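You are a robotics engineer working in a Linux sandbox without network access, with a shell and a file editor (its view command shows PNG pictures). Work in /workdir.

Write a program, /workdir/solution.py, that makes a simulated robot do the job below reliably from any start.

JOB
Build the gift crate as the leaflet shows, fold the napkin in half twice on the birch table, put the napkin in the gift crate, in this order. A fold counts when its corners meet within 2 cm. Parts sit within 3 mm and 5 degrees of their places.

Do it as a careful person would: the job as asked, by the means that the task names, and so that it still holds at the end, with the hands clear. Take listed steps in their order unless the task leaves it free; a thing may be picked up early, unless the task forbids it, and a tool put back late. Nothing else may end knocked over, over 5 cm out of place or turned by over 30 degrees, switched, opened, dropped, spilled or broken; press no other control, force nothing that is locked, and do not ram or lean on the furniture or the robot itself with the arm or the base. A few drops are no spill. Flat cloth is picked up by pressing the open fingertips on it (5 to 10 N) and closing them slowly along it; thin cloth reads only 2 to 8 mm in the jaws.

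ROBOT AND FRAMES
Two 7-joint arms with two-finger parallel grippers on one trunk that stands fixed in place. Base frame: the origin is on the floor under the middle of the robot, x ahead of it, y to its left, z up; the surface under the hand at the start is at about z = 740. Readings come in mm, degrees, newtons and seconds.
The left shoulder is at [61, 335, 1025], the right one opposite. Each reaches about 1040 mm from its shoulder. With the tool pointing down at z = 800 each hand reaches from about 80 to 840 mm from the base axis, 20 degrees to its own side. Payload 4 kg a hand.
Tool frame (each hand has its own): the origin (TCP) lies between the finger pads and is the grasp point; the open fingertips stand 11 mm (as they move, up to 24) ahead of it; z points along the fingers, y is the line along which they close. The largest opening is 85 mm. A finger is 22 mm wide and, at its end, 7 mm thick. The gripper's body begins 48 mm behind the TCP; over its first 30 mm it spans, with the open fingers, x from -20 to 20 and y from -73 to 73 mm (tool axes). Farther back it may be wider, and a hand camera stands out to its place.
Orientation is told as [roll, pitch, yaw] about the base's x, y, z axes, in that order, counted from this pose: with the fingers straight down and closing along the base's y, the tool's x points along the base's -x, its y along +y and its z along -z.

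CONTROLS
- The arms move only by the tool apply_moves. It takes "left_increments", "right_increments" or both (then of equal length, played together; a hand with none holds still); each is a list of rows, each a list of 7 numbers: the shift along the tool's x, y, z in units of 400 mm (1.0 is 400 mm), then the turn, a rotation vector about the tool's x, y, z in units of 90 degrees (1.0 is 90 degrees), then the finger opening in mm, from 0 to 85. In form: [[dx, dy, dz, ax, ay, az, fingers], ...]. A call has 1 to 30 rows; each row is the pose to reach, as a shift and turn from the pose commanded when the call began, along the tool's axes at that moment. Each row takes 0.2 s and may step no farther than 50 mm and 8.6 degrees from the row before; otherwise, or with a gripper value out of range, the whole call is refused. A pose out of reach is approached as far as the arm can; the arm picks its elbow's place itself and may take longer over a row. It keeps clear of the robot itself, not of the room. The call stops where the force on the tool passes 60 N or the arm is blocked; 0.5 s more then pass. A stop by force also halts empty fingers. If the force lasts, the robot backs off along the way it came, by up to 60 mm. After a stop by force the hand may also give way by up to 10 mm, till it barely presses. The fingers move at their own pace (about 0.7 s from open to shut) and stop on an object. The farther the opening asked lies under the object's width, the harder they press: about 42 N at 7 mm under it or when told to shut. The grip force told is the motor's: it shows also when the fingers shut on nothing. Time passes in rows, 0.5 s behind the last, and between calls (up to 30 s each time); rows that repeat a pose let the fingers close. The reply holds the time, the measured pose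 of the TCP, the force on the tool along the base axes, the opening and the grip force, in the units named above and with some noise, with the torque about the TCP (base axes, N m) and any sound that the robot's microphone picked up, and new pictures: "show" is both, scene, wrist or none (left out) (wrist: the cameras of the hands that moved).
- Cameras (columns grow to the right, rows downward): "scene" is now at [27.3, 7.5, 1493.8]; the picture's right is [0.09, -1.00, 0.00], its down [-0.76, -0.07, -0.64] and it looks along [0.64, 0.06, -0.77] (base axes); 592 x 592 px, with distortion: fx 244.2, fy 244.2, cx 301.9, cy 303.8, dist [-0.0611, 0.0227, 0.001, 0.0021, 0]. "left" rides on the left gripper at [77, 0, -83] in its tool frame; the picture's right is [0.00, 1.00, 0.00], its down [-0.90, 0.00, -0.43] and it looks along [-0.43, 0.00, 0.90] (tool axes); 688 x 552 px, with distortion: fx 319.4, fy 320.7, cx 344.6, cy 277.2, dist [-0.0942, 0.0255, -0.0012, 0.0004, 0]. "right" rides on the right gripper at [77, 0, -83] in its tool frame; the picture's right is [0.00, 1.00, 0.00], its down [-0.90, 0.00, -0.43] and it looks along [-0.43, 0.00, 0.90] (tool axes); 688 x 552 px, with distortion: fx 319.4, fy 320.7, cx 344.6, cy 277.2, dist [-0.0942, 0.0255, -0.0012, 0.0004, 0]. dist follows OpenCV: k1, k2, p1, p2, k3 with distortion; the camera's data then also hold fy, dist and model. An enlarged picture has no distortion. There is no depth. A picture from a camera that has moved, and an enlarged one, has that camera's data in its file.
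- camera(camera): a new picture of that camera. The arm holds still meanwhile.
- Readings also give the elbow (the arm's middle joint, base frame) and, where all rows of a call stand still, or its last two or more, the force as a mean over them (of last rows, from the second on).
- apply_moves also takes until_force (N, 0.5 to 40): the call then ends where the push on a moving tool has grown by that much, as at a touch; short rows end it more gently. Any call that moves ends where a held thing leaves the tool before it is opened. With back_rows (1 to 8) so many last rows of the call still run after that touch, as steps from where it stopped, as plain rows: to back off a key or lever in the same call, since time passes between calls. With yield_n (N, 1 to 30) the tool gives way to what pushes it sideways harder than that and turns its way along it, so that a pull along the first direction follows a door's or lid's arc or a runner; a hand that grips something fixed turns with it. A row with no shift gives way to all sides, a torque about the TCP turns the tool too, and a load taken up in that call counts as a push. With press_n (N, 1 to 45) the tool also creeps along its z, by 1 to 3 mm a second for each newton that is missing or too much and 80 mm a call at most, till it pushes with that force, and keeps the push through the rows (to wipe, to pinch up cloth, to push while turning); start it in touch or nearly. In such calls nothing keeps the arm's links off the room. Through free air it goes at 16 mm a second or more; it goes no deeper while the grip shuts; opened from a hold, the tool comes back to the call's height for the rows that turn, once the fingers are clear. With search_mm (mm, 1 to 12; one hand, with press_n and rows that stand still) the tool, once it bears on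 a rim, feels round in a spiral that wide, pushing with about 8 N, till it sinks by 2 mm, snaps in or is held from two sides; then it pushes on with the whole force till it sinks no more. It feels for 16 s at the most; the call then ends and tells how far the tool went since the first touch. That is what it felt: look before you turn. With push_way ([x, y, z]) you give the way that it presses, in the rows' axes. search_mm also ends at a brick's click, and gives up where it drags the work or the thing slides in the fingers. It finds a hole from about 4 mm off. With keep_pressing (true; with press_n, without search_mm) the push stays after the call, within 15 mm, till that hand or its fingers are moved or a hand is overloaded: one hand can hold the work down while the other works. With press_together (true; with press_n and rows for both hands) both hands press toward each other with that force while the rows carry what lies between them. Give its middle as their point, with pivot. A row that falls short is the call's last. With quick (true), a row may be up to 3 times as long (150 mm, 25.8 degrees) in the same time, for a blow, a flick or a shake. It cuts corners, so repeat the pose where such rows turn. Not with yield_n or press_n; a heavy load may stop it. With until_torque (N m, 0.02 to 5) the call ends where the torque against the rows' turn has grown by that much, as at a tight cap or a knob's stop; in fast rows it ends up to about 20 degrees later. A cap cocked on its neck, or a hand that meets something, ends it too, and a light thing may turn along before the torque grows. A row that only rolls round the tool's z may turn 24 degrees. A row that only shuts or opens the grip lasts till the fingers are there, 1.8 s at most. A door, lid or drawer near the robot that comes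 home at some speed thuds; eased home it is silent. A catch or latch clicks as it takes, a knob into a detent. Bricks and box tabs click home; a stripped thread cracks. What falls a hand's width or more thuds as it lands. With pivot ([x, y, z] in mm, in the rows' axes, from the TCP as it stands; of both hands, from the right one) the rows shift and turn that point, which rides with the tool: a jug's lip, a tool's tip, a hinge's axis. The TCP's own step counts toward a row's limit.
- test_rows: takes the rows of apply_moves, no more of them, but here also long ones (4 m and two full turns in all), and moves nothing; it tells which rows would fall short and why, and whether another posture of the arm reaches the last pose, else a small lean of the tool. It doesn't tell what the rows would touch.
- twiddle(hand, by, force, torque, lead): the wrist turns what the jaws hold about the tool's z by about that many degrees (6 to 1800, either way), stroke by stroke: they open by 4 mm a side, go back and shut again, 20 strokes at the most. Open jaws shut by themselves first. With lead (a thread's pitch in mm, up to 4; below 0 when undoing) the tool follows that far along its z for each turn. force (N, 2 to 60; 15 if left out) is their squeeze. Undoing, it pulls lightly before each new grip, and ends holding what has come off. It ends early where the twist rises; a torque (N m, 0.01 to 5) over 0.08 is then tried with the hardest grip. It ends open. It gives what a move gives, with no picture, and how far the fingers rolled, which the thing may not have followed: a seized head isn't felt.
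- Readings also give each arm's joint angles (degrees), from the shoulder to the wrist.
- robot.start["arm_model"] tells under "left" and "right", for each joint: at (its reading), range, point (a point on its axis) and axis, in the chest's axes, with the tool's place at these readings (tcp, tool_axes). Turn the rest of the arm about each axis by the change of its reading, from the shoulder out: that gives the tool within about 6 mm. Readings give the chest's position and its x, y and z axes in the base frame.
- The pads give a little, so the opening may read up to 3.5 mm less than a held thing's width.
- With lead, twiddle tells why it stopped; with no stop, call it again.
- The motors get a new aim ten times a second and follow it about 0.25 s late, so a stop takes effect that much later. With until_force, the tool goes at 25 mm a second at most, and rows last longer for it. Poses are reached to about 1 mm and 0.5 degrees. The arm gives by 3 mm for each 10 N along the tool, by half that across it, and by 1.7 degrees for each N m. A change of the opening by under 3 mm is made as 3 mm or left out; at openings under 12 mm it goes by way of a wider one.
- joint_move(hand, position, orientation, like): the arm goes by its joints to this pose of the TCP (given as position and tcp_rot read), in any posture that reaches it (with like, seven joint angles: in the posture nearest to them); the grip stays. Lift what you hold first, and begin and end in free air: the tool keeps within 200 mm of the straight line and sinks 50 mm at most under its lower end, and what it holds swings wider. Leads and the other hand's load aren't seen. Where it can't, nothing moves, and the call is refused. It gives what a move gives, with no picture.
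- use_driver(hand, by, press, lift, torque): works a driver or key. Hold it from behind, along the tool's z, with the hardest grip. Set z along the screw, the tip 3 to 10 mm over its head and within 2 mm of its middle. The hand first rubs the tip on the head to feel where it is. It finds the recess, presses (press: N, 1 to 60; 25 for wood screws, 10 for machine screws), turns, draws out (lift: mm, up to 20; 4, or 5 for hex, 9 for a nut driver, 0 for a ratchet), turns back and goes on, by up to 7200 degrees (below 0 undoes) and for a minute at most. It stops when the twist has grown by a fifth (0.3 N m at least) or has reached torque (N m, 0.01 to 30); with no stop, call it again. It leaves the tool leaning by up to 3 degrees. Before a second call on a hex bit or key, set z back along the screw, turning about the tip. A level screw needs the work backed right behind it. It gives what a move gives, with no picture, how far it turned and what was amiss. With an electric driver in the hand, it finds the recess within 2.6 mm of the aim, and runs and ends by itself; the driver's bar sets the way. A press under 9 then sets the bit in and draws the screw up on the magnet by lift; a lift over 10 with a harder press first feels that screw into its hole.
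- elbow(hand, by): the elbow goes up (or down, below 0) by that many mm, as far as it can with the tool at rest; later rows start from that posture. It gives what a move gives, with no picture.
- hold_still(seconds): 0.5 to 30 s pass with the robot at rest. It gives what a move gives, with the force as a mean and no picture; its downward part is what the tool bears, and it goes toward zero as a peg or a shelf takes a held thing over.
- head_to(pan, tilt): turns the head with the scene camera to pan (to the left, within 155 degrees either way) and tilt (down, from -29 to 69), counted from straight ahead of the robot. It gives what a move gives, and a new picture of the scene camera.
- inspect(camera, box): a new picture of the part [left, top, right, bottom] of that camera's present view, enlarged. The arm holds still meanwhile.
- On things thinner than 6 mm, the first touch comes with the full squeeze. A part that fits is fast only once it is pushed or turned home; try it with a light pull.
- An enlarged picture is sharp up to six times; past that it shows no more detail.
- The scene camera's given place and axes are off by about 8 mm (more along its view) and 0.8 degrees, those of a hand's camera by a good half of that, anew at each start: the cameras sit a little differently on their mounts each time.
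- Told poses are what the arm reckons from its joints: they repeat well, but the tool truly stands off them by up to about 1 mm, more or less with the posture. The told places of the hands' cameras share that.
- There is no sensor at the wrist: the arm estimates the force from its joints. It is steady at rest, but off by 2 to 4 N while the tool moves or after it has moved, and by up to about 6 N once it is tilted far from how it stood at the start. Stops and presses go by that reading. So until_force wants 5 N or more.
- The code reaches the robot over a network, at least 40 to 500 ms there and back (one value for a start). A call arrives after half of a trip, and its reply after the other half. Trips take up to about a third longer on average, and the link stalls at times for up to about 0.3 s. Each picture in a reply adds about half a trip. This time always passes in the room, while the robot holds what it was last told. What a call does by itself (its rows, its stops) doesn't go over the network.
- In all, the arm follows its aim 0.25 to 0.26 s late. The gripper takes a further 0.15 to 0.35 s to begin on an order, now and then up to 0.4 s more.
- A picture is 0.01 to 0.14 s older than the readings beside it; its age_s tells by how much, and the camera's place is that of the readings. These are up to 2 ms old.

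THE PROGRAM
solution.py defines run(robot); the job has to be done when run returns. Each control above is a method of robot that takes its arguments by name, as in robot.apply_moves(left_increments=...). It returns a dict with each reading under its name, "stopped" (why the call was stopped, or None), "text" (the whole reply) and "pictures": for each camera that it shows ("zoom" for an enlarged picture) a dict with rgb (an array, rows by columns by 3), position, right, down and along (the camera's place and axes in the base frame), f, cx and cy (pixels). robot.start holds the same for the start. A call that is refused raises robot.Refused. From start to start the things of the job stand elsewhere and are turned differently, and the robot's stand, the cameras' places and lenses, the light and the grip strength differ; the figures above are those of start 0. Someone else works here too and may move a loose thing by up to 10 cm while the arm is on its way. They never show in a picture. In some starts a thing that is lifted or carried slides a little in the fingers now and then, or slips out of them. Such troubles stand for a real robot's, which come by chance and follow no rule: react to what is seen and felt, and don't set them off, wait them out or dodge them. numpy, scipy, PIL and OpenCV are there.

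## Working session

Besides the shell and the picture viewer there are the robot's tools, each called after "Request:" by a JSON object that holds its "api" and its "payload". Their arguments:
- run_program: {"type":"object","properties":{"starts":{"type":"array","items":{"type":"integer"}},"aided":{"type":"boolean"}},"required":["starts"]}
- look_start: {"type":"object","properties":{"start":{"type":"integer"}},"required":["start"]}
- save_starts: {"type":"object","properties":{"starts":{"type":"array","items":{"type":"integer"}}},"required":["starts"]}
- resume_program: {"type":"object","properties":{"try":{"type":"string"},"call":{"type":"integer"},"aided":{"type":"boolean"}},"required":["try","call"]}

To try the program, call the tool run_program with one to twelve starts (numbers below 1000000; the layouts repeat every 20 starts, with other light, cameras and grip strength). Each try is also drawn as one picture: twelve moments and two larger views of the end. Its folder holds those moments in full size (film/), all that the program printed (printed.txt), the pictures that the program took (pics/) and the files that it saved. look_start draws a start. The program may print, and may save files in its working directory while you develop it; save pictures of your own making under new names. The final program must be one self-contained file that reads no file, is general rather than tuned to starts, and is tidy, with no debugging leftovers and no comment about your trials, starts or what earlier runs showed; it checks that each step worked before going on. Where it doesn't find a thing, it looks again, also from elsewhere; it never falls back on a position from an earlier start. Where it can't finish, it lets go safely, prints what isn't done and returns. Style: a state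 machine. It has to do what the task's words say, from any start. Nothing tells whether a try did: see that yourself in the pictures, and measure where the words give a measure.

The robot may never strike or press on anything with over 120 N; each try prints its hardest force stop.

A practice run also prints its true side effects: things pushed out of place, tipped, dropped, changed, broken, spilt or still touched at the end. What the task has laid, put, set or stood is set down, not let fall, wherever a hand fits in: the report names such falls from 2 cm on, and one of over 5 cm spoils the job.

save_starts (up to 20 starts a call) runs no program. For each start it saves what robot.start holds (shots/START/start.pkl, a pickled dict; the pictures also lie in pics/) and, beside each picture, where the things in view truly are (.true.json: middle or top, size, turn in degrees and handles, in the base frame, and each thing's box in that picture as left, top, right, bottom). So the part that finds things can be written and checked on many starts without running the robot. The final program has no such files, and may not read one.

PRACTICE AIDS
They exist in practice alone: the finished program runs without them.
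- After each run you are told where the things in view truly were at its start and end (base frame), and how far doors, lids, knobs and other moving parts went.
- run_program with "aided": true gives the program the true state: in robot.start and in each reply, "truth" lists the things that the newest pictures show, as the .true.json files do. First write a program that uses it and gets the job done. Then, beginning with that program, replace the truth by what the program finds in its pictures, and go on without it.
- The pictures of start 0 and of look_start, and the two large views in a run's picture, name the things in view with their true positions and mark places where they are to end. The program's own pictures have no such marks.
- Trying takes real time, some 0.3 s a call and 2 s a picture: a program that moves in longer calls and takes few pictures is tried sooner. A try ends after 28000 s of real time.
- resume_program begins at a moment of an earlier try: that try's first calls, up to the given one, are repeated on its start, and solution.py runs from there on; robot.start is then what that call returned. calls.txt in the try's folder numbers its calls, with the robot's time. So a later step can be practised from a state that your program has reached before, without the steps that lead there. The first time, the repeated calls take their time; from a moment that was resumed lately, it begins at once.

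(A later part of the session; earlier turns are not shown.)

Request:
{"api": "run_program", "payload": {"starts": [446,447,451,454,453,456,443,445,450,459,466,462], "aided": true}}

```text
start 446: the program ran to its end; ended at 402 s after 201 calls; force stops 0; side effects: none; picture: runs/145_start446/film.png
truly, at the start (base frame, mm): gift crate middle [388.0, -170.0, 770.0], turned -110.0 degrees; purple slat middle [224.0, -502.0, 744.0], turned 88.0 degrees; purple slat middle [284.0, -470.0, 752.0], turned -90.0 degrees; orange slat middle [461.0, -468.0, 752.0], turned -90.0 degrees; orange slat middle [497.0, -470.0, 752.0], turned -90.0 degrees; purple slat middle [319.0, -472.0, 752.0], turned -90.0 degrees; purple slat middle [355.0, -468.0, 752.0], turned -90.0 degrees; orange slat middle [532.0, -472.0, 752.0], turned -90.0 degrees; orange slat middle [700.0, -472.0, 744.0], turned 117.0 degrees; purple slat middle [390.0, -470.0, 752.0], turned -90.0 degrees; purple slat middle [426.0, -472.0, 752.0], turned -90.0 degrees; napkin middle [656.0, 244.0, 759.0], its own corners [[577.0, 334.0, 745.0], [578.0, 152.0, 756.0], [732.0, 149.0, 745.0], [737.0, 330.0, 745.0]], 30% lying open; birch table top [498.0, -50.0, 740.0], turned -90.0 degrees; gift crate top [388.0, -170.0, 751.0], turned -110.0 degrees; crate leaflet middle [677.0, -93.0, 873.0], turned -89.0 degrees; slat board middle [408.0, -470.0, 744.0], turned -90.0 degrees
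truly, at the end (base frame, mm): gift crate middle [388.0, -170.0, 770.0], turned -110.0 degrees; purple slat middle [224.0, -502.0, 744.0], turned 88.0 degrees; purple slat middle [284.0, -470.0, 752.0], turned -90.0 degrees; orange slat middle [461.0, -468.0, 752.0], turned -90.0 degrees; orange slat middle [497.0, -470.0, 752.0], turned -90.0 degrees; purple slat middle [319.0, -472.0, 752.0], turned -90.0 degrees; purple slat middle [355.0, -468.0, 752.0], turned -90.0 degrees; orange slat middle [532.0, -472.0, 752.0], turned -90.0 degrees; orange slat middle [700.0, -472.0, 744.0], turned 117.0 degrees; purple slat middle [390.0, -470.0, 752.0], turned -90.0 degrees; purple slat middle [426.0, -472.0, 752.0], turned -90.0 degrees; napkin middle [393.0, -162.0, 756.0], its own corners [[486.0, -110.0, 753.0], [495.0, -121.0, 753.0], [488.0, -122.0, 756.0], [481.0, -108.0, 752.0]], 26% lying open; birch table top [498.0, -50.0, 740.0], turned -90.0 degrees; gift crate top [388.0, -170.0, 751.0], turned -110.0 degrees; slat board middle [408.0, -470.0, 744.0], turned -90.0 degrees; crate leaflet middle [677.0, -93.0, 873.0], turned -89.0 degrees

start 447: the program ran to its end; ended at 330 s after 175 calls; force stops 0; side effects: none; picture: runs/145_start447/film.png
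truly, at the start (base frame, mm): gift crate middle [413.0, -169.0, 770.0], turned -100.0 degrees; purple slat middle [248.0, -468.0, 752.0], turned -90.0 degrees; purple slat middle [284.0, -470.0, 752.0], turned -90.0 degrees; orange slat middle [461.0, -468.0, 752.0], turned -90.0 degrees; orange slat middle [497.0, -470.0, 752.0], turned -90.0 degrees; purple slat middle [324.0, -441.0, 752.0], turned 91.0 degrees; purple slat middle [355.0, -468.0, 752.0], turned -90.0 degrees; orange slat middle [698.0, -494.0, 744.0], turned 104.0 degrees; orange slat middle [541.0, -529.0, 752.0], turned 93.0 degrees; purple slat middle [390.0, -470.0, 752.0], turned -90.0 degrees; purple slat middle [426.0, -472.0, 752.0], turned -90.0 degrees; napkin middle [675.0, 279.0, 759.0], its own corners [[599.0, 372.0, 745.0], [594.0, 191.0, 756.0], [748.0, 182.0, 745.0], [759.0, 363.0, 745.0]], 30% lying open; birch table top [498.0, -50.0, 740.0], turned -90.0 degrees; gift crate top [413.0, -169.0, 751.0], turned -100.0 degrees; slat board middle [408.0, -470.0, 744.0], turned -90.0 degrees; crate leaflet middle [667.0, -96.0, 873.0], turned -91.0 degrees
truly, at the end (base frame, mm): gift crate middle [413.0, -169.0, 770.0], turned -100.0 degrees; purple slat middle [248.0, -468.0, 752.0], turned -90.0 degrees; purple slat middle [284.0, -470.0, 752.0], turned -90.0 degrees; orange slat middle [461.0, -468.0, 752.0], turned -90.0 degrees; orange slat middle [497.0, -470.0, 752.0], turned -90.0 degrees; purple slat middle [324.0, -441.0, 752.0], turned 91.0 degrees; purple slat middle [355.0, -468.0, 752.0], turned -90.0 degrees; orange slat middle [698.0, -494.0, 744.0], turned 104.0 degrees; orange slat middle [541.0, -529.0, 752.0], turned 93.0 degrees; purple slat middle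 [390.0, -470.0, 752.0], turned -90.0 degrees; purple slat middle [426.0, -472.0, 752.0], turned -90.0 degrees; napkin middle [432.0, -156.0, 758.0], its own corners [[499.0, -80.0, 752.0], [515.0, -89.0, 752.0], [501.0, -92.0, 766.0], [488.0, -82.0, 752.0]], 23% lying open; birch table top [498.0, -50.0, 740.0], turned -90.0 degrees; gift crate top [413.0, -169.0, 751.0], turned -100.0 degrees; crate leaflet middle [667.0, -96.0, 873.0], turned -91.0 degrees; slat board middle [408.0, -470.0, 744.0], turned -90.0 degrees

start 451: the program ran to its end; ended at 337 s after 169 calls; force stops 0; side effects: none; picture: runs/145_start451/film.png
truly, at the start (base frame, mm): gift crate middle [453.0, -188.0, 770.0], turned -94.0 degrees; purple slat middle [293.0, -409.0, 752.0], turned -93.0 degrees; purple slat middle [334.0, -470.0, 752.0], turned -90.0 degrees; orange slat middle [511.0, -468.0, 752.0], turned -90.0 degrees; orange slat middle [547.0, -470.0, 752.0], turned -90.0 degrees; purple slat middle [365.0, -517.0, 752.0], turned 89.0 degrees; purple slat middle [405.0, -468.0, 752.0], turned -90.0 degrees; orange slat middle [582.0, -472.0, 752.0], turned -90.0 degrees; orange slat middle [708.0, -471.0, 744.0], turned 117.0 degrees; purple slat middle [440.0, -470.0, 752.0], turned -90.0 degrees; purple slat middle [476.0, -472.0, 752.0], turned -90.0 degrees; napkin middle [658.0, 317.0, 759.0], its own corners [[584.0, 412.0, 745.0], [576.0, 230.0, 756.0], [730.0, 219.0, 745.0], [743.0, 400.0, 745.0]], 30% lying open; birch table top [548.0, -50.0, 740.0], turned -90.0 degrees; gift crate top [453.0, -188.0, 751.0], turned -94.0 degrees; slat board middle [458.0, -470.0, 744.0], turned -90.0 degrees; crate leaflet middle [698.0, -108.0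, 873.0], turned -89.0 degrees
truly, at the end (base frame, mm): gift crate middle [453.0, -188.0, 770.0], turned -94.0 degrees; purple slat middle [293.0, -409.0, 752.0], turned -93.0 degrees; purple slat middle [334.0, -470.0, 752.0], turned -90.0 degrees; orange slat middle [511.0, -468.0, 752.0], turned -90.0 degrees; orange slat middle [547.0, -470.0, 752.0], turned -90.0 degrees; purple slat middle [365.0, -517.0, 752.0], turned 89.0 degrees; purple slat middle [405.0, -468.0, 752.0], turned -90.0 degrees; orange slat middle [582.0, -472.0, 752.0], turned -90.0 degrees; orange slat middle [708.0, -471.0, 744.0], turned 117.0 degrees; purple slat middle [440.0, -470.0, 752.0], turned -90.0 degrees; purple slat middle [476.0, -472.0, 752.0], turned -90.0 degrees; napkin middle [458.0, -178.0, 755.0], its own corners [[523.0, -92.0, 753.0], [541.0, -104.0, 752.0], [529.0, -107.0, 763.0], [521.0, -95.0, 752.0]], 27% lying open; birch table top [548.0, -50.0, 740.0], turned -90.0 degrees; gift crate top [453.0, -188.0, 751.0], turned -94.0 degrees; crate leaflet middle [698.0, -108.0, 873.0], turned -89.0 degrees; slat board middle [458.0, -470.0, 744.0], turned -90.0 degrees

start 454: the program ran to its end; ended at 416 s after 199 calls; force stops 0; side effects: none; picture: runs/145_start454/film.png
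truly, at the start (base frame, mm): gift crate middle [502.0, -185.0, 770.0], turned -80.0 degrees; purple slat middle [348.0, -468.0, 752.0], turned -90.0 degrees; purple slat middle [384.0, -470.0, 752.0], turned -90.0 degrees; orange slat middle [561.0, -468.0, 752.0], turned -90.0 degrees; orange slat middle [597.0, -470.0, 752.0], turned -90.0 degrees; purple slat middle [419.0, -472.0, 752.0], turned -90.0 degrees; purple slat middle [455.0, -468.0, 752.0], turned -90.0 degrees; orange slat middle [733.0, -479.0, 744.0], turned -98.0 degrees; orange slat middle [668.0, -468.0, 752.0], turned -90.0 degrees; purple slat middle [490.0, -470.0, 752.0], turned -90.0 degrees; purple slat middle [526.0, -472.0, 752.0], turned -90.0 degrees; napkin middle [757.0, 267.0, 759.0], its own corners [[659.0, 336.0, 745.0], [704.0, 160.0, 756.0], [855.0, 194.0, 745.0], [815.0, 371.0, 745.0]], 30% lying open; birch table top [598.0, -50.0, 740.0], turned -90.0 degrees; gift crate top [502.0, -185.0, 751.0], turned -80.0 degrees; slat board middle [508.0, -470.0, 744.0], turned -90.0 degrees; crate leaflet middle [766.0, -105.0, 873.0], turned -91.0 degrees
truly, at the end (base frame, mm): gift crate middle [502.0, -185.0, 770.0], turned -80.0 degrees; purple slat middle [348.0, -468.0, 752.0], turned -90.0 degrees; purple slat middle [384.0, -470.0, 752.0], turned -90.0 degrees; orange slat middle [561.0, -468.0, 752.0], turned -90.0 degrees; orange slat middle [597.0, -470.0, 752.0], turned -90.0 degrees; purple slat middle [419.0, -472.0, 752.0], turned -90.0 degrees; purple slat middle [455.0, -468.0, 752.0], turned -90.0 degrees; orange slat middle [733.0, -479.0, 744.0], turned -98.0 degrees; orange slat middle [668.0, -468.0, 752.0], turned -90.0 degrees; purple slat middle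 [490.0, -470.0, 752.0], turned -90.0 degrees; purple slat middle [526.0, -472.0, 752.0], turned -90.0 degrees; napkin middle [508.0, -173.0, 755.0], its own corners [[565.0, -75.0, 753.0], [572.0, -87.0, 754.0], [559.0, -90.0, 757.0], [563.0, -77.0, 752.0]], 27% lying open; birch table top [598.0, -50.0, 740.0], turned -90.0 degrees; gift crate top [502.0, -185.0, 751.0], turned -80.0 degrees; crate leaflet middle [766.0, -105.0, 873.0], turned -91.0 degrees; slat board middle [508.0, -470.0, 744.0], turned -90.0 degrees

start 453: the program ran to its end; ended at 533 s after 292 calls; force stops 0; side effects: none; picture: runs/145_start453/film.png
truly, at the start (base frame, mm): gift crate middle [437.0, -53.0, 770.0], turned -92.0 degrees; purple slat middle [298.0, -445.0, 752.0], turned -91.0 degrees; purple slat middle [334.0, -370.0, 752.0], turned -90.0 degrees; orange slat middle [511.0, -368.0, 752.0], turned -90.0 degrees; orange slat middle [547.0, -370.0, 752.0], turned -90.0 degrees; purple slat middle [369.0, -372.0, 752.0], turned -90.0 degrees; purple slat middle [405.0, -368.0, 752.0], turned -90.0 degrees; orange slat middle [582.0, -372.0, 752.0], turned -90.0 degrees; orange slat middle [626.0, -350.0, 752.0], turned 93.0 degrees; purple slat middle [440.0, -370.0, 752.0], turned -90.0 degrees; purple slat middle [476.0, -372.0, 752.0], turned -90.0 degrees; napkin middle [701.0, 406.0, 759.0], its own corners [[665.0, 521.0, 745.0], [593.0, 353.0, 756.0], [733.0, 288.0, 745.0], [810.0, 453.0, 745.0]], 30% lying open; birch table top [548.0, 50.0, 740.0], turned -90.0 degrees; gift crate top [437.0, -53.0, 751.0], turned -92.0 degrees; slat board middle [458.0, -370.0, 744.0], turned -90.0 degrees; crate leaflet middle [714.0, 3.0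, 873.0], turned -93.0 degrees
truly, at the end (base frame, mm): gift crate middle [437.0, -53.0, 770.0], turned -92.0 degrees; purple slat middle [298.0, -445.0, 752.0], turned -91.0 degrees; purple slat middle [334.0, -370.0, 752.0], turned -90.0 degrees; orange slat middle [511.0, -368.0, 752.0], turned -90.0 degrees; orange slat middle [547.0, -370.0, 752.0], turned -90.0 degrees; purple slat middle [369.0, -372.0, 752.0], turned -90.0 degrees; purple slat middle [405.0, -368.0, 752.0], turned -90.0 degrees; orange slat middle [582.0, -372.0, 752.0], turned -90.0 degrees; orange slat middle [626.0, -350.0, 752.0], turned 93.0 degrees; purple slat middle [440.0, -370.0, 752.0], turned -90.0 degrees; purple slat middle [476.0, -372.0, 752.0], turned -90.0 degrees; napkin middle [450.0, -42.0, 760.0], its own corners [[520.0, 32.0, 752.0], [523.0, 31.0, 758.0], [515.0, 19.0, 763.0], [470.0, 20.0, 752.0]], 21% lying open; birch table top [548.0, 50.0, 740.0], turned -90.0 degrees; gift crate top [437.0, -53.0, 751.0], turned -92.0 degrees; crate leaflet middle [714.0, 3.0, 873.0], turned -93.0 degrees; slat board middle [458.0, -370.0, 744.0], turned -90.0 degrees

start 456: the program ran to its end; ended at 426 s after 230 calls; force stops 0; side effects: none; picture: runs/145_start456/film.png
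truly, at the start (base frame, mm): gift crate middle [396.0, -196.0, 770.0], turned -86.0 degrees; purple slat middle [248.0, -468.0, 752.0], turned -90.0 degrees; purple slat middle [284.0, -470.0, 752.0], turned -90.0 degrees; orange slat middle [461.0, -468.0, 752.0], turned -90.0 degrees; orange slat middle [497.0, -470.0, 752.0], turned -90.0 degrees; purple slat middle [319.0, -472.0, 752.0], turned -90.0 degrees; purple slat middle [355.0, -468.0, 752.0], turned -90.0 degrees; orange slat middle [532.0, -472.0, 752.0], turned -90.0 degrees; orange slat middle [643.0, -469.0, 749.0], turned 128.0 degrees; purple slat middle [390.0, -470.0, 752.0], turned -90.0 degrees; purple slat middle [426.0, -472.0, 752.0], turned -90.0 degrees; napkin middle [638.0, 325.0, 759.0], its own corners [[566.0, 421.0, 745.0], [554.0, 240.0, 756.0], [708.0, 225.0, 745.0], [725.0, 406.0, 745.0]], 30% lying open; birch table top [498.0, -50.0, 740.0], turned -90.0 degrees; gift crate top [396.0, -196.0, 751.0], turned -86.0 degrees; slat board middle [408.0, -470.0, 744.0], turned -90.0 degrees; crate leaflet middle [657.0, -97.0, 873.0], turned -94.0 degrees
truly, at the end (base frame, mm): gift crate middle [396.0, -196.0, 770.0], turned -86.0 degrees; purple slat middle [248.0, -468.0, 752.0], turned -90.0 degrees; purple slat middle [284.0, -470.0, 752.0], turned -90.0 degrees; orange slat middle [461.0, -468.0, 752.0], turned -90.0 degrees; orange slat middle [497.0, -470.0, 752.0], turned -90.0 degrees; purple slat middle [319.0, -472.0, 752.0], turned -90.0 degrees; purple slat middle [355.0, -468.0, 752.0], turned -90.0 degrees; orange slat middle [532.0, -472.0, 752.0], turned -90.0 degrees; orange slat middle [643.0, -469.0, 749.0], turned 128.0 degrees; purple slat middle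 [390.0, -470.0, 752.0], turned -90.0 degrees; purple slat middle [426.0, -472.0, 752.0], turned -90.0 degrees; napkin middle [411.0, -188.0, 764.0], its own corners [[450.0, -92.0, 757.0], [483.0, -116.0, 752.0], [461.0, -118.0, 763.0], [452.0, -96.0, 752.0]], 20% lying open; birch table top [498.0, -50.0, 740.0], turned -90.0 degrees; gift crate top [396.0, -196.0, 751.0], turned -86.0 degrees; crate leaflet middle [657.0, -97.0, 873.0], turned -94.0 degrees; slat board middle [408.0, -470.0, 744.0], turned -90.0 degrees

start 443: the program ran to its end; ended at 549 s after 256 calls; force stops 0; side effects: none; picture: runs/145_start443/film.png
truly, at the start (base frame, mm): gift crate middle [390.0, -134.0, 770.0], turned -84.0 degrees; purple slat middle [248.0, -418.0, 752.0], turned -90.0 degrees; purple slat middle [284.0, -420.0, 752.0], turned -90.0 degrees; orange slat middle [461.0, -418.0, 752.0], turned -90.0 degrees; orange slat middle [497.0, -420.0, 752.0], turned -90.0 degrees; purple slat middle [319.0, -422.0, 752.0], turned -90.0 degrees; purple slat middle [355.0, -418.0, 752.0], turned -90.0 degrees; orange slat middle [532.0, -422.0, 752.0], turned -90.0 degrees; orange slat middle [685.0, -450.0, 744.0], turned -71.0 degrees; purple slat middle [390.0, -420.0, 752.0], turned -90.0 degrees; purple slat middle [426.0, -422.0, 752.0], turned -90.0 degrees; napkin middle [671.0, 365.0, 759.0], its own corners [[601.0, 462.0, 745.0], [586.0, 281.0, 756.0], [739.0, 264.0, 745.0], [760.0, 444.0, 745.0]], 30% lying open; birch table top [498.0, 0.0, 740.0], turned -90.0 degrees; gift crate top [390.0, -134.0, 751.0], turned -84.0 degrees; crate leaflet middle [649.0, -48.0, 873.0], turned -90.0 degrees; slat board middle [408.0, -420.0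, 744.0], turned -90.0 degrees
truly, at the end (base frame, mm): gift crate middle [390.0, -134.0, 770.0], turned -84.0 degrees; purple slat middle [248.0, -418.0, 752.0], turned -90.0 degrees; purple slat middle [284.0, -420.0, 752.0], turned -90.0 degrees; orange slat middle [461.0, -418.0, 752.0], turned -90.0 degrees; orange slat middle [497.0, -420.0, 752.0], turned -90.0 degrees; purple slat middle [319.0, -422.0, 752.0], turned -90.0 degrees; purple slat middle [355.0, -418.0, 752.0], turned -90.0 degrees; orange slat middle [532.0, -422.0, 752.0], turned -90.0 degrees; orange slat middle [685.0, -450.0, 744.0], turned -71.0 degrees; purple slat middle [390.0, -420.0, 752.0], turned -90.0 degrees; purple slat middle [426.0, -422.0, 752.0], turned -90.0 degrees; napkin middle [405.0, -115.0, 764.0], its own corners [[459.0, -30.0, 752.0], [432.0, -59.0, 776.0], [441.0, -54.0, 785.0], [458.0, -43.0, 752.0]], 19% lying open; birch table top [498.0, 0.0, 740.0], turned -90.0 degrees; gift crate top [390.0, -134.0, 751.0], turned -84.0 degrees; crate leaflet middle [649.0, -48.0, 873.0], turned -90.0 degrees; slat board middle [408.0, -420.0, 744.0], turned -90.0 degrees

start 445: the program ran to its end; ended at 375 s after 179 calls; force stops 0; side effects: none; picture: runs/145_start445/film.png
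truly, at the start (base frame, mm): gift crate middle [404.0, -109.0, 770.0], turned -85.0 degrees; purple slat middle [240.0, -425.0, 752.0], turned -89.0 degrees; purple slat middle [276.0, -426.0, 752.0], turned -89.0 degrees; orange slat middle [453.0, -419.0, 752.0], turned -89.0 degrees; orange slat middle [514.0, -470.0, 752.0], turned -94.0 degrees; purple slat middle [312.0, -427.0, 752.0], turned -89.0 degrees; purple slat middle [347.0, -422.0, 752.0], turned -89.0 degrees; orange slat middle [696.0, -446.0, 744.0], turned -106.0 degrees; orange slat middle [560.0, -417.0, 752.0], turned -89.0 degrees; purple slat middle [382.0, -423.0, 752.0], turned -89.0 degrees; purple slat middle [418.0, -424.0, 752.0], turned -89.0 degrees; napkin middle [629.0, 319.0, 759.0], its own corners [[518.0, 365.0, 745.0], [600.0, 203.0, 756.0], [740.0, 269.0, 745.0], [662.0, 433.0, 745.0]], 30% lying open; birch table top [498.0, 0.0, 740.0], turned -90.0 degrees; gift crate top [404.0, -109.0, 751.0], turned -85.0 degrees; crate leaflet middle [654.0, -57.0, 873.0], turned -88.0 degrees; slat board middle [400.0, -423.0, 744.0], turned -89.0 degrees
truly, at the end (base frame, mm): gift crate middle [404.0, -109.0, 770.0], turned -85.0 degrees; purple slat middle [240.0, -425.0, 752.0], turned -89.0 degrees; purple slat middle [276.0, -426.0, 752.0], turned -89.0 degrees; orange slat middle [453.0, -419.0, 752.0], turned -89.0 degrees; orange slat middle [514.0, -470.0, 752.0], turned -94.0 degrees; purple slat middle [312.0, -427.0, 752.0], turned -89.0 degrees; purple slat middle [347.0, -422.0, 752.0], turned -89.0 degrees; orange slat middle [696.0, -446.0, 744.0], turned -106.0 degrees; orange slat middle [560.0, -417.0, 752.0], turned -89.0 degrees; purple slat middle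 [382.0, -423.0, 752.0], turned -89.0 degrees; purple slat middle [418.0, -424.0, 752.0], turned -89.0 degrees; napkin middle [405.0, -84.0, 761.0], its own corners [[461.0, 3.0, 752.0], [479.0, -1.0, 752.0], [467.0, -23.0, 760.0], [459.0, -10.0, 752.0]], 24% lying open; birch table top [498.0, 0.0, 740.0], turned -90.0 degrees; gift crate top [404.0, -109.0, 751.0], turned -85.0 degrees; crate leaflet middle [654.0, -57.0, 873.0], turned -88.0 degrees; slat board middle [400.0, -423.0, 744.0], turned -89.0 degrees

start 450: the program ran to its end; ended at 340 s after 166 calls; force stops 1, the hardest at 60 N; side effects: none; picture: runs/145_start450/film.png
truly, at the start (base frame, mm): gift crate middle [420.0, -177.0, 770.0], turned -98.0 degrees; purple slat middle [248.0, -468.0, 752.0], turned -90.0 degrees; purple slat middle [284.0, -470.0, 752.0], turned -90.0 degrees; orange slat middle [461.0, -468.0, 752.0], turned -90.0 degrees; orange slat middle [497.0, -470.0, 752.0], turned -90.0 degrees; purple slat middle [319.0, -472.0, 752.0], turned -90.0 degrees; purple slat middle [355.0, -468.0, 752.0], turned -90.0 degrees; orange slat middle [532.0, -472.0, 752.0], turned -90.0 degrees; orange slat middle [664.0, -395.0, 749.0], turned -158.0 degrees; purple slat middle [390.0, -470.0, 752.0], turned -90.0 degrees; purple slat middle [426.0, -472.0, 752.0], turned -90.0 degrees; napkin middle [659.0, 277.0, 759.0], its own corners [[610.0, 387.0, 745.0], [558.0, 213.0, 756.0], [705.0, 164.0, 745.0], [762.0, 337.0, 745.0]], 30% lying open; birch table top [498.0, -50.0, 740.0], turned -90.0 degrees; gift crate top [420.0, -177.0, 751.0], turned -98.0 degrees; slat board middle [408.0, -470.0, 744.0], turned -90.0 degrees; crate leaflet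 middle [675.0, -98.0, 873.0], turned -89.0 degrees
truly, at the end (base frame, mm): gift crate middle [420.0, -177.0, 770.0], turned -98.0 degrees; purple slat middle [248.0, -468.0, 752.0], turned -90.0 degrees; purple slat middle [284.0, -470.0, 752.0], turned -90.0 degrees; orange slat middle [461.0, -468.0, 752.0], turned -90.0 degrees; orange slat middle [497.0, -470.0, 752.0], turned -90.0 degrees; purple slat middle [319.0, -472.0, 752.0], turned -90.0 degrees; purple slat middle [355.0, -468.0, 752.0], turned -90.0 degrees; orange slat middle [532.0, -472.0, 752.0], turned -90.0 degrees; orange slat middle [664.0, -395.0, 749.0], turned -158.0 degrees; purple slat middle [390.0, -470.0, 752.0], turned -90.0 degrees; purple slat middle [426.0, -472.0, 752.0], turned -90.0 degrees; napkin middle [332.0, 477.0, 743.0], its own corners [[413.0, 551.0, 740.0], [415.0, 549.0, 743.0], [403.0, 550.0, 746.0], [407.0, 551.0, 738.0]], 26% lying open; birch table top [498.0, -50.0, 740.0], turned -90.0 degrees; gift crate top [420.0, -177.0, 751.0], turned -98.0 degrees; slat board middle [408.0, -470.0, 744.0], turned -90.0 degrees; napkin tray middle [660.0, 276.0, 748.0], turned -106.0 degrees

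start 459: the program ran to its end; ended at 365 s after 177 calls; force stops 0; side effects: none; picture: runs/145_start459/film.png
truly, at the start (base frame, mm): gift crate middle [451.0, -59.0, 770.0], turned -77.0 degrees; purple slat middle [298.0, -368.0, 752.0], turned -90.0 degrees; purple slat middle [334.0, -370.0, 752.0], turned -90.0 degrees; orange slat middle [511.0, -368.0, 752.0], turned -90.0 degrees; orange slat middle [547.0, -370.0, 752.0], turned -90.0 degrees; purple slat middle [369.0, -372.0, 752.0], turned -90.0 degrees; purple slat middle [405.0, -368.0, 752.0], turned -90.0 degrees; orange slat middle [739.0, -351.0, 744.0], turned 67.0 degrees; orange slat middle [602.0, -467.0, 752.0], turned 78.0 degrees; purple slat middle [440.0, -370.0, 752.0], turned -90.0 degrees; purple slat middle [476.0, -372.0, 752.0], turned -90.0 degrees; napkin middle [723.0, 342.0, 759.0], its own corners [[662.0, 445.0, 745.0], [630.0, 266.0, 756.0], [782.0, 235.0, 745.0], [818.0, 413.0, 745.0]], 30% lying open; birch table top [548.0, 50.0, 740.0], turned -90.0 degrees; gift crate top [451.0, -59.0, 751.0], turned -77.0 degrees; slat board middle [458.0, -370.0, 744.0], turned -90.0 degrees; crate leaflet middle [713.0, -3.0, 873.0], turned -87.0 degrees
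truly, at the end (base frame, mm): gift crate middle [451.0, -59.0, 770.0], turned -77.0 degrees; purple slat middle [298.0, -368.0, 752.0], turned -90.0 degrees; purple slat middle [334.0, -370.0, 752.0], turned -90.0 degrees; orange slat middle [511.0, -368.0, 752.0], turned -90.0 degrees; orange slat middle [547.0, -370.0, 752.0], turned -90.0 degrees; purple slat middle [369.0, -372.0, 752.0], turned -90.0 degrees; purple slat middle [405.0, -368.0, 752.0], turned -90.0 degrees; orange slat middle [739.0, -351.0, 744.0], turned 67.0 degrees; orange slat middle [602.0, -467.0, 752.0], turned 78.0 degrees; purple slat middle [440.0, -370.0, 752.0], turned -90.0 degrees; purple slat middle [476.0, -372.0, 752.0], turned -90.0 degrees; napkin middle [381.0, 573.0, 743.0], its own corners [[461.0, 646.0, 742.0], [465.0, 646.0, 744.0], [451.0, 647.0, 750.0], [464.0, 643.0, 741.0]], 27% lying open; birch table top [548.0, 50.0, 740.0], turned -90.0 degrees; gift crate top [451.0, -59.0, 751.0], turned -77.0 degrees; slat board middle [458.0, -370.0, 744.0], turned -90.0 degrees; napkin tray middle [724.0, 341.0, 748.0], turned -99.0 degrees

start 466: the program ran to its end; ended at 375 s after 174 calls; force stops 0; side effects: none; picture: runs/145_start466/film.png
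truly, at the start (base frame, mm): gift crate middle [388.0, -170.0, 770.0], turned -110.0 degrees; purple slat middle [224.0, -502.0, 744.0], turned 88.0 degrees; purple slat middle [284.0, -470.0, 752.0], turned -90.0 degrees; orange slat middle [461.0, -468.0, 752.0], turned -90.0 degrees; orange slat middle [497.0, -470.0, 752.0], turned -90.0 degrees; purple slat middle [319.0, -472.0, 752.0], turned -90.0 degrees; purple slat middle [355.0, -468.0, 752.0], turned -90.0 degrees; orange slat middle [532.0, -472.0, 752.0], turned -90.0 degrees; orange slat middle [700.0, -472.0, 744.0], turned 117.0 degrees; purple slat middle [390.0, -470.0, 752.0], turned -90.0 degrees; purple slat middle [426.0, -472.0, 752.0], turned -90.0 degrees; napkin middle [656.0, 243.0, 759.0], its own corners [[577.0, 334.0, 745.0], [578.0, 152.0, 756.0], [732.0, 149.0, 745.0], [737.0, 330.0, 745.0]], 30% lying open; birch table top [498.0, -50.0, 740.0], turned -90.0 degrees; gift crate top [388.0, -170.0, 751.0], turned -110.0 degrees; slat board middle [408.0, -470.0, 744.0], turned -90.0 degrees; crate leaflet middle [677.0, -93.0, 873.0], turned -89.0 degrees
truly, at the end (base frame, mm): gift crate middle [388.0, -170.0, 770.0], turned -110.0 degrees; purple slat middle [224.0, -502.0, 744.0], turned 88.0 degrees; purple slat middle [284.0, -470.0, 752.0], turned -90.0 degrees; orange slat middle [461.0, -468.0, 752.0], turned -90.0 degrees; orange slat middle [497.0, -470.0, 752.0], turned -90.0 degrees; purple slat middle [319.0, -472.0, 752.0], turned -90.0 degrees; purple slat middle [355.0, -468.0, 752.0], turned -90.0 degrees; orange slat middle [532.0, -472.0, 752.0], turned -90.0 degrees; orange slat middle [700.0, -472.0, 744.0], turned 117.0 degrees; purple slat middle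 [390.0, -470.0, 752.0], turned -90.0 degrees; purple slat middle [426.0, -472.0, 752.0], turned -90.0 degrees; napkin middle [407.0, -166.0, 761.0], its own corners [[498.0, -103.0, 752.0], [504.0, -123.0, 752.0], [476.0, -124.0, 759.0], [487.0, -100.0, 752.0]], 21% lying open; birch table top [498.0, -50.0, 740.0], turned -90.0 degrees; gift crate top [388.0, -170.0, 751.0], turned -110.0 degrees; slat board middle [408.0, -470.0, 744.0], turned -90.0 degrees; crate leaflet middle [677.0, -93.0, 873.0], turned -89.0 degrees

start 462: the program ran to its end; ended at 380 s after 196 calls; force stops 0; side effects: none; picture: runs/145_start462/film.png
truly, at the start (base frame, mm): gift crate middle [412.0, -24.0, 770.0], turned -102.0 degrees; purple slat middle [248.0, -318.0, 752.0], turned -90.0 degrees; purple slat middle [284.0, -320.0, 752.0], turned -90.0 degrees; orange slat middle [461.0, -318.0, 752.0], turned -90.0 degrees; orange slat middle [673.0, -325.0, 744.0], turned 87.0 degrees; purple slat middle [319.0, -322.0, 752.0], turned -90.0 degrees; purple slat middle [355.0, -318.0, 752.0], turned -90.0 degrees; orange slat middle [532.0, -322.0, 752.0], turned -90.0 degrees; orange slat middle [568.0, -318.0, 752.0], turned -90.0 degrees; purple slat middle [390.0, -320.0, 752.0], turned -90.0 degrees; purple slat middle [426.0, -322.0, 752.0], turned -90.0 degrees; napkin middle [661.0, 436.0, 759.0], its own corners [[597.0, 538.0, 745.0], [570.0, 358.0, 756.0], [722.0, 331.0, 745.0], [754.0, 509.0, 745.0]], 30% lying open; birch table top [498.0, 100.0, 740.0], turned -90.0 degrees; gift crate top [412.0, -24.0, 751.0], turned -102.0 degrees; slat board middle [408.0, -320.0, 744.0], turned -90.0 degrees; crate leaflet middle [676.0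, 55.0, 873.0], turned -90.0 degrees
truly, at the end (base frame, mm): gift crate middle [412.0, -24.0, 770.0], turned -102.0 degrees; purple slat middle [248.0, -318.0, 752.0], turned -90.0 degrees; purple slat middle [284.0, -320.0, 752.0], turned -90.0 degrees; orange slat middle [461.0, -318.0, 752.0], turned -90.0 degrees; orange slat middle [673.0, -325.0, 744.0], turned 87.0 degrees; purple slat middle [319.0, -322.0, 752.0], turned -90.0 degrees; purple slat middle [355.0, -318.0, 752.0], turned -90.0 degrees; orange slat middle [532.0, -322.0, 752.0], turned -90.0 degrees; orange slat middle [568.0, -318.0, 752.0], turned -90.0 degrees; purple slat middle [390.0, -320.0, 752.0], turned -90.0 degrees; purple slat middle [426.0, -322.0, 752.0], turned -90.0 degrees; napkin middle [428.0, -14.0, 758.0], its own corners [[506.0, 60.0, 753.0], [507.0, 45.0, 755.0], [483.0, 38.0, 775.0], [498.0, 58.0, 752.0]], 24% lying open; birch table top [498.0, 100.0, 740.0], turned -90.0 degrees; gift crate top [412.0, -24.0, 751.0], turned -102.0 degrees; crate leaflet middle [676.0, 55.0, 873.0], turned -90.0 degrees; slat board middle [408.0, -320.0, 744.0], turned -90.0 degrees
```

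```bash
cd /workdir; bash dev/seq 145; for s in 450 459; do echo == $s; sed -n '/smooth_quarter/,$p' runs/145_start$s/log.txt | cut -c1-260; done
```

```text
443 |N w2.5 w15.8 w2.2 w2.9 |OK TROUBLE a slat has not stayed in its place all=63 all=48 all=56 all=46 
445 |N w3.2 |OK TROUBLE a slat has not stayed in its place all=34 all=27 all=41 all=28 
446 |N w2.4 w2.8 |OK TROUBLE a slat has not stayed in its place all=17 all=13 all=18 all=19 
447 |N w3.5 |OK TROUBLE a slat has not stayed in its place all=28 all=22 all=29 all=28 
450 |N w3.2 lay_quarter smooth_quarter slide_to_edge take_by_faces INT(stopped in row 6 (le) recover <lambda> all=318 all=15 all=13 all=12 
451 |N w2.9 |OK TROUBLE a slat has not stayed in its place all=44 all=20 all=32 all=22 
453 |N w2.0 w7.6 w6.4 w2.4 w2.0 w3.6 |OK TROUBLE a slat has not stayed in its place all=21 all=16 all=17 all=54 
454 |N w2.4 w3.6 |OK TROUBLE a slat has not stayed in its place all=20 all=13 all=13 all=17 
456 |N w2.3 w7.6 w2.8 |OK TROUBLE a slat has not stayed in its place all=49 all=46 all=44 all=41 
459 |N w1.9 w3.0 lay_quarter smooth_quarter slide_to_edge take_by_faces INTERRUPTED the arm fell short recover <lambda> all=320 all=23 all=17 all=17 
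462 |N w2.9 lay_quarter smooth_quarter slide_to_edge take_by_faces slide_to_edge take_by_faces lay_in_crate check_crate TROUBLE a slat has not stayed in its place all=42 all=42 all=42 all=39 
466 |N w2.9 |OK TROUBLE the napkin has not stayed flat and folded all=31 all=28 all=32 all=31 
== 450
- smooth_quarter
cam [ 400.8  233.8 1025.2]
survey 21399 16 (4, 4) [403. 314. 745.] 0 147 144 T[[329, 394, 742], [332, 396, 748], [332, 384, 753], [329, 390, 741]] d03=4 d12=13 all=15
patted 1 T[[328, 394, 742], [331, 397, 744], [330, 384, 746], [328, 390, 741]] d03=4 d12=13 all=13
- slide_to_edge
cam [ 402.5  236.9 1026.6]
survey 21368 16 (4, 4) [402. 314. 745.] 0 146 145 T[[328, 394, 742], [331, 397, 744], [330, 384, 746], [328, 390, 741]] d03=4 d12=13 all=13
MARK quarter 290.6
still 0 0
slid [332. 498. 812.] T[[412, 551, 740], [415, 549, 743], [403, 550, 746], [407, 551, 738]] d03=5 d12=12 all=12
- take_by_faces
cam [ 332.8  369.4 1026.8]
survey 21095 16 (4, 4) [333. 475. 744.] 0 147 143 T[[412, 551, 740], [415, 549, 743], [403, 550, 746], [407, 551, 738]] d03=5 d12=12 all=12
overhang 24.033009349660574
still 0 0
INTERRUPTED stopped in row 6 (left hand): the force on the tool passed its limit at 60 N (the readings are from after the stop); the commanded pose is now the measured one
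- recover
t=325.8 left p=[352.2 529.  749.9] rot=[45.4, 0.9, -179.1] F=[-1.8, -0.8, 1.5] w=70.0 q=[-73, 63, -29, 93, -3, 64, 52] stop=stopped in row 6 (left hand): the force on the tool passed its limit at 60 N (the readings
t=308.6 right p=[ 400.  -507.3 1059.8] rot=[0.0, -0.2, -90.0] F=[0.5, 0.5, -0.5] w=60.5 q=[-45, 12, -21, 92, 4, 77, 113] stop=None
int [['stopped in row 6 (left hand): the force on the tool passed its limit at 60 N (the readings are from after the stop); the commanded pose is now the measured one'], []] [688, 688]
- <lambda>
== 459
- smooth_quarter
cam [ 442.2  287.9 1024.5]
survey 21059 16 (4, 4) [447. 368. 745.] 2 144 143 T[[374, 446, 742], [375, 451, 751], [375, 434, 756], [377, 451, 741]] d03=6 d12=18 all=23
patted 1 T[[373, 446, 742], [373, 451, 744], [373, 436, 749], [377, 451, 741]] d03=6 d12=16 all=17
- slide_to_edge
cam [ 447.2  292.  1026.1]
survey 20991 16 (4, 4) [447. 369. 745.] 2 143 145 T[[373, 446, 742], [373, 451, 744], [373, 436, 749], [377, 451, 741]] d03=6 d12=16 all=17
MARK quarter 314.1
still 0 0
slid [379. 596. 811.] T[[460, 646, 742], [465, 646, 744], [450, 647, 750], [464, 643, 741]] d03=5 d12=16 all=17
- take_by_faces
cam [ 380.6  468.9 1027.7]
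survey 20763 16 (4, 4) [380. 573. 744.] -1 145 143 T[[460, 646, 742], [465, 646, 744], [450, 647, 750], [464, 643, 741]] d03=5 d12=16 all=17
overhang 22.917932220266835
still 0 0
INTERRUPTED the arm fell short
- recover
t=347.3 left p=[398.8 628.3 745.1] rot=[44.9, 0.2, -179.4] F=[-4.7, 5.6, -36.4] w=58.9 q=[-69, 71, -26, 66, -2, 82, 52] stop=None
t=332.3 right p=[ 399.9 -388.9 1060.1] rot=[0.0, -0.3, -90.1] F=[0.7, 1.0, -0.2] w=60.0 q=[-28, 6, -20, 98, 2, 76, 97] stop=None
int [[], []] [688, 688]
- <lambda>
```

```bash
cd /workdir && for r in runs/145_*; do echo -n "${r:14} "; grep -E "^(plough [0-9]|over |QUARTER|patted|slid|faces|hang|down|IN |END)" $r/log.txt | sed -E 's/^(plough|over|faces|hang|down) ([0-9.]*).*all=([0-9]*)/\1(\2)\3/; s/^(QUARTER|patted|slid|IN|END).*all=([0-9]*).*/\1 \2/' | tr '\n' ' ' | cut -c1-300; echo; done; for r in runs/139_*; do echo -n "${r:14} "; grep -E "^(plough [0-9]|over |QUARTER|patted|slid|faces|hang|down|IN |END)" $r/log.txt | sed -E 's/^(plough|over|faces|hang|down) ([0-9.]*).*all=([0-9]*)/\1(\2)\3/; s/^(QUARTER|patted|slid|IN|END).*all=([0-9]*).*/\1 \2/' | tr '\n' ' ' | cut -c1-300; echo; done
```

```text
443 plough(2.5)319 plough(15.8)318 plough(2.2)319 plough(2.9)320 over(2.5)81 QUARTER 63 patted 48 slid 56 faces(4.3)44 hang(3.2)69 hang(3.2)69 down(4.0)45 IN 46 END 46 

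445 plough(3.2)312 over(2.9)67 QUARTER 34 patted 27 slid 41 faces(5.8)30 hang(2.9)35 hang(2.9)34 down(2.9)33 IN 28 END 28 

446 plough(2.4)320 plough(2.8)318 over(2.8)68 QUARTER 17 patted 13 slid 18 faces(2.8)14 hang(2.8)29 hang(2.8)30 down(2.8)19 IN 19 END 19 

447 plough(3.5)321 over(1.9)70 QUARTER 28 patted 22 slid 29 faces(11.2)37 hang(10.9)44 hang(10.9)43 down(10.9)40 IN 28 END 28 

450 plough(3.2)317 over(3.2)77 QUARTER 15 patted 13 slid 12 

451 plough(2.9)320 over(2.9)85 QUARTER 44 patted 20 slid 32 faces(3.1)20 hang(2.9)21 hang(2.9)23 down(2.9)22 IN 22 END 22 

453 plough(2.0)315 plough(7.6)319 plough(6.4)319 plough(2.4)321 plough(2.0)320 plough(3.6)316 over(2.8)85 QUARTER 21 patted 16 slid 17 faces(3.2)14 hang(2.8)32 hang(2.8)35 down(3.2)55 IN 54 END 54 

454 plough(2.4)320 plough(3.6)317 over(3.6)71 QUARTER 20 patted 13 slid 13 faces(3.6)16 hang(2.7)29 hang(2.7)31 down(2.7)21 IN 17 END 17 

456 plough(2.3)320 plough(7.6)319 plough(2.8)320 over(2.8)63 QUARTER 49 patted 46 slid 44 faces(3.2)42 hang(2.8)43 hang(2.8)43 down(2.8)43 IN 41 END 41 

459 plough(1.9)321 plough(3.0)320 over(3.0)75 QUARTER 23 patted 17 slid 17 

462 plough(2.9)316 over(2.9)60 QUARTER 32 patted 31 slid 42 slid 42 faces(4.1)31 hang(3.6)30 hang(3.6)32 down(3.6)34 IN 39 END 39 

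466 plough(2.9)317 over(2.9)85 QUARTER 31 patted 28 slid 32 faces(3.3)25 hang(2.9)32 hang(2.9)30 down(2.9)26 IN 31 END 31 

340 plough(4.3)318 over(3.7)69 QUARTER 15 patted 7 slid 14 faces(10.5)21 hang(3.7)28 hang(3.7)23 down(3.7)22 IN 18 END 18 

341 plough(4.4)321 over(4.4)75 QUARTER 20 patted 10 slid 12 faces(3.9)12 hang(3.2)96 hang(2.8)99 down(3.7)107 IN 99 END 99 

342 plough(4.8)322 over(2.0)74 QUARTER 23 patted 11 slid 22 

343 plough(3.4)317 over(2.3)68 QUARTER 36 patted 34 slid 46 faces(3.4)51 hang(2.7)56 hang(2.7)55 down(3.0)56 IN 34 END 34 

347 plough(8.6)323 plough(9.4)325 plough(3.1)320 over(2.7)62 QUARTER 43 patted 36 slid 46 faces(3.5)37 hang(2.7)72 hang(2.7)83 down(3.1)55 IN 39 END 39 

348 plough(7.6)319 plough(7.6)321 plough(3.1)314 over(2.9)59 QUARTER 38 patted 25 slid 38 faces(5.5)27 hang(2.9)26 hang(2.9)39 down(2.9)43 IN 35 END 35 

352 plough(3.3)322 over(3.3)72 QUARTER 16 patted 10 slid 10 faces(3.3)11 hang(2.9)23 hang(2.9)20 down(2.9)14 IN 13 END 13 

354 plough(2.6)322 plough(2.6)316 plough(4.3)316 over(2.6)76 QUARTER 17 patted 10 slid 14 faces(3.3)14 hang(2.6)47 hang(2.6)42 down(2.6)20 IN 22 END 22 

356 plough(8.0)322 plough(8.4)323 plough(3.2)324 over(2.8)77 QUARTER 12 patted 12 slid 13 faces(3.2)14 hang(2.8)63 hang(2.8)54 down(2.8)19 IN 17 END 17 

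357 plough(3.1)322 over(2.9)67 QUARTER 11 patted 8 slid 12 faces(4.3)57 hang(3.1)220 hang(3.1)223 down(3.1)191 IN 221 END 221 

358 plough(6.8)317 plough(7.2)315 plough(4.4)318 over(4.0)72 QUARTER 19 patted 17 slid 15 slid 17 faces(2.8)20 hang(2.8)39 hang(2.8)26 down(2.8)26 IN 28 END 28 

359 plough(3.9)322 over(3.9)74 QUARTER 15 patted 8 slid 11 faces(2.8)9 hang(2.8)76 hang(2.8)75 down(3.1)42 IN 27 END 27 
```

```bash
cd /workdir && grep -E "^(edges|mount L|edge step)" runs/145_*/log.txt | cut -c10-150; diff <(sed -n '/def pinch_half/,/def slide_to_edge/p' runs/139_start347/solution.py) <(sed -n '/def pinch_half/,/def slide_to_edge/p' keep/src_142/g_fold.py);  diff <(sed -n '/def shove_up/,/def withdraw/p' runs/139_start347/solution.py) <(sed -n '/def shove_up/,/def withdraw/p' keep/src_142/g_fold.py)
```

```text
start443/log.txt:mount L [-0.91 -5.37 -2.17 -0.19  0.06  0.16] 0.0
start443/log.txt:edge step 0.52 0.08
start443/log.txt:edge step 0.17 0.02
start443/log.txt:edges 204.0 585.5 305.5
start445/log.txt:mount L [1.99 5.82 2.64 0.06 0.21 0.27] 0.0
start445/log.txt:edge step 0.5 0.08
start445/log.txt:edge step 0.15 0.02
start445/log.txt:edges 203.0 584.5 304.5
start446/log.txt:mount L [ 1.3  -0.47 -1.01  0.37 -0.15  0.17] 0.0
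start446/log.txt:edge step 0.55 0.07
start446/log.txt:edge step 0.19 0.02
start446/log.txt:edges 202.0 539.5 259.5
start447/log.txt:mount L [-4.11  4.48  1.93  0.13  0.15 -0.11] 0.0
start447/log.txt:edge step 0.67 0.07
start447/log.txt:edge step 0.19 0.02
start447/log.txt:edges 199.0 539.5 259.5
start450/log.txt:mount L [-0.27  0.29  2.02  0.08 -0.17  0.03] 0.0
start450/log.txt:edge step 0.6 0.08
start450/log.txt:edge step 0.16 0.02
start450/log.txt:edges 208.0 527.5 247.5
start451/log.txt:mount L [-6.27  0.1  -0.12 -0.25 -0.14  0.48] 0.0
start451/log.txt:edge step 0.61 0.06
start451/log.txt:edge step 0.2 0.01
start451/log.txt:edges 253.0 534.5 254.5
start453/log.txt:mount L [-2.58  4.    1.48  0.11 -0.16  0.13] 0.0
start453/log.txt:edge step 0.64 0.07
start453/log.txt:edge step 0.18 0.01
start453/log.txt:edges 253.0 634.5 335
start454/log.txt:mount L [ 1.46 -1.7  -6.36  0.07  0.38 -0.32] 0.0
start454/log.txt:edge step 0.36 0.07
start454/log.txt:edge step 0.28 0.01
start454/log.txt:edges 306.0 532.5 252.5
start456/log.txt:mount L [ 3.56 -2.94 -1.27 -0.11 -0.25  0.14] 0.0
start456/log.txt:edge step 0.52 0.07
start456/log.txt:edge step 0.16 0.02
start456/log.txt:edges 204.0 534.5 254.5
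start459/log.txt:mount L [-3.39 -2.94 -1.81  0.1  -0.21  0.22] 0.0
start459/log.txt:edge step 0.67 0.06
start459/log.txt:edge step 0.16 0.01
start459/log.txt:edges 255.0 625.5 335
start462/log.txt:mount L [-4.63  4.72  2.3  -0.14 -0.14 -0.02] 0.0
start462/log.txt:edge step 0.57 0.08
start462/log.txt:edge step 0.21 0.02
start462/log.txt:edges 203.0 685.5 335
start466/log.txt:mount L [ 1.37  3.    2.01 -0.34  0.55  0.06] 0.0
start466/log.txt:edge step 0.57 0.07
start466/log.txt:edge step 0.19 0.02
start466/log.txt:edges 204.0 532.5 252.5
2c2
<         """Takes both layers of the half at the middle of its right end."""
---
>         """Takes both layers of the half at the middle of its right end. A pleat with a kink in it is made again."""
18,19c18,20
<         self.half, self.left_end = cloth, ends[0]
<         if not self.shove_up(cloth, ends[1], -aside, self.inset + float(np.clip(recess, 0, 7)) / 2):
---
>         recess = float(np.clip(recess, 0, 7))
>         self.half, self.left_end = cloth, ends[0] - aside * recess / 2
>         if not self.shove_up(cloth, ends[1], -aside, HALF_INSET + recess):
21c22,23
<         if FOUR_LAYERS[0] < left.width < FOUR_LAYERS[1]:
---
>         kinked = left.width > 6 and self.work.visits["pinch_half"] < 3
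>         if left.width > LEAST_PLEAT and not kinked:
23d24
<         self.inset = float(np.clip(self.inset + (2 if left.width < FOUR_LAYERS[1] else -2.5), 25, 34))
34c35
<         end = self.left_end - aside * (self.inset + SHORT) - ahead * NEARER
---
>         end = self.left_end - aside * (HALF_INSET + 6) - ahead * 7
33,34c33,34
<         poses = [left.within_reach(at_height(middle + along * offset, self.work.table_z), axes, fingertip_reach(PINCH_OPENING))
<                  for offset in (45, 25, -35, -55)]
---
>         spots = [at_height(middle + along * offset, self.work.table_z) for offset in (45, 25, -35, -55)]
>         poses = [left.within_reach(spot, axes, fingertip_reach(PINCH_OPENING)) for spot in spots]
```

```bash
cd /workdir && for r in runs/13[678]_* runs/140_* runs/143_*; do echo -n "${r:5} "; grep -E "^(plough [0-9]|over |QUARTER|survey|END|edges)" $r/log.txt | awk '/^edges/{printf "E(%.0f,%.0f) ",$2,$3} /^plough/{printf "w%s ",$2; p=1} /^over/{printf "over%s ",$2; q=1} /^survey/&&q{match($0,/all=[0-9]*/); printf "%s ",substr($0,RSTART+4,RLENGTH-4); n++; if(n>3) q=0} /^END/{match($0,/all=[0-9]*/); printf "END%s ",substr($0,RSTART+4,RLENGTH-4)}' | cut -c1-200; echo; done | grep -v "^$"
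```

```text
136_start287 E(203,535) w4.0 over4.0 13 10 19 END14 
136_start292 E(254,534) 
136_start293 
136_start294 E(304,532) w2.7 over2.3 12 13 13 END11 
136_start295 
136_start296 
136_start297 
136_start298 E(304,535) 
136_start299 E(254,634) w9.1 w4.5 over2.4 16 15 16 END19 
136_start300 E(253,634) w4.0 over3.6 15 12 11 END14 
136_start302 E(203,684) w3.6 over3.2 17 10 12 END11 
136_start303 E(203,584) w3.5 over3.5 18 13 18 END13 
137_start304 E(205,582) w4.0 over4.0 17 11 
137_start305 E(205,582) w3.6 over3.6 16 15 
137_start306 E(205,530) w4.4 over4.4 16 14 
137_start307 E(204,532) w3.8 over3.8 15 12 
137_start308 E(201,690) w3.1 over2.9 16 16 
137_start309 E(255,530) w3.2 over3.2 18 14 
137_start310 E(203,534) w4.4 over4.0 17 11 
137_start311 E(254,532) w3.8 over3.5 19 14 
137_start312 E(252,538) w4.7 over4.3 15 12 
137_start313 E(255,632) w3.2 over3.2 18 16 
137_start314 E(304,536) w8.8 w8.0 w7.7 w3.2 over2.7 16 16 
137_start315 E(255,682) w4.0 over3.6 13 12 
138_start316 E(203,534) w8.7 w2.5 w4.8 over2.5 27 16 21 END17 
138_start317 E(203,586) w2.7 over2.7 14 14 15 END20 
138_start318 E(194,536) 
138_start319 E(254,635) w9.8 w9.8 w9.8 w4.7 over2.3 15 15 14 END14 
138_start320 E(253,633) w8.4 w2.8 over2.8 15 12 11 END25 
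138_start321 E(203,685) w4.0 over3.6 17 10 13 END11 
138_start322 E(203,685) w10.3 w9.9 w3.5 over2.9 14 9 11 11 
138_start323 E(204,587) w3.5 over3.5 17 10 10 END14 
138_start332 E(255,535) w3.5 over3.5 16 10 10 END10 
138_start333 E(253,635) w8.4 w8.0 w2.4 w2.8 over2.8 12 11 11 END16 
138_start335 E(254,683) w2.9 over2.9 16 12 10 END11 
138_start336 E(204,533) w4.6 over4.2 18 14 20 20 
140_start362 E(203,686) w8.8 w8.3 w7.5 w7.5 w8.3 w7.5 w3.1 over3.1 15 8 11 END12 
140_start363 E(204,585) w4.8 over2.6 10 10 11 END14 
140_start364 E(203,584) w3.2 over3.2 15 13 13 END16 
140_start365 E(206,584) w3.6 over3.6 18 14 16 END14 
140_start366 E(203,536) w9.7 w3.2 over2.3 10 9 10 END16 
140_start367 E(205,535) w4.8 over2.4 13 8 9 END11 
140_start368 E(203,685) w3.2 over3.2 17 8 7 END10 
140_start369 E(254,535) w4.1 over4.1 15 11 13 END9 
140_start370 E(203,532) w3.5 over3.5 16 14 14 END11 
140_start371 E(254,533) w8.1 w7.5 w7.5 w8.5 w7.5 w8.1 w7.5 w7.5 
140_start376 E(203,535) w4.6 over3.4 17 12 13 END11 
140_start378 E(303,534) w2.8 over2.8 17 15 26 END16 
143_start403 E(203,584) w2.9 over2.9 28 16 17 END17 
143_start404 E(203,584) w3.3 over3.3 14 12 14 END13 
143_start405 E(205,583) w4.8 over4.4 19 14 18 END15 
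143_start407 E(203,534) w9.6 w2.4 w8.7 over8.4 208 208 208 208 
143_start408 E(202,683) w3.6 over3.6 17 11 16 END15 
143_start409 E(254,536) w3.7 over3.7 13 12 12 END12 
143_start410 E(202,535) w9.2 w4.8 over2.5 24 10 19 END14 
143_start416 E(204,535) w3.9 over3.9 20 17 19 END17 
143_start421 E(203,684) w3.1 over3.1 17 11 12 END12 
143_start426 E(202,536) w3.1 over2.7 19 17 19 END20 
143_start435 E(253,686) w4.5 over3.8 14 11 20 END13 
143_start439 E(253,633) w9.9 w4.8 over2.6 11 9 11 END10 
```

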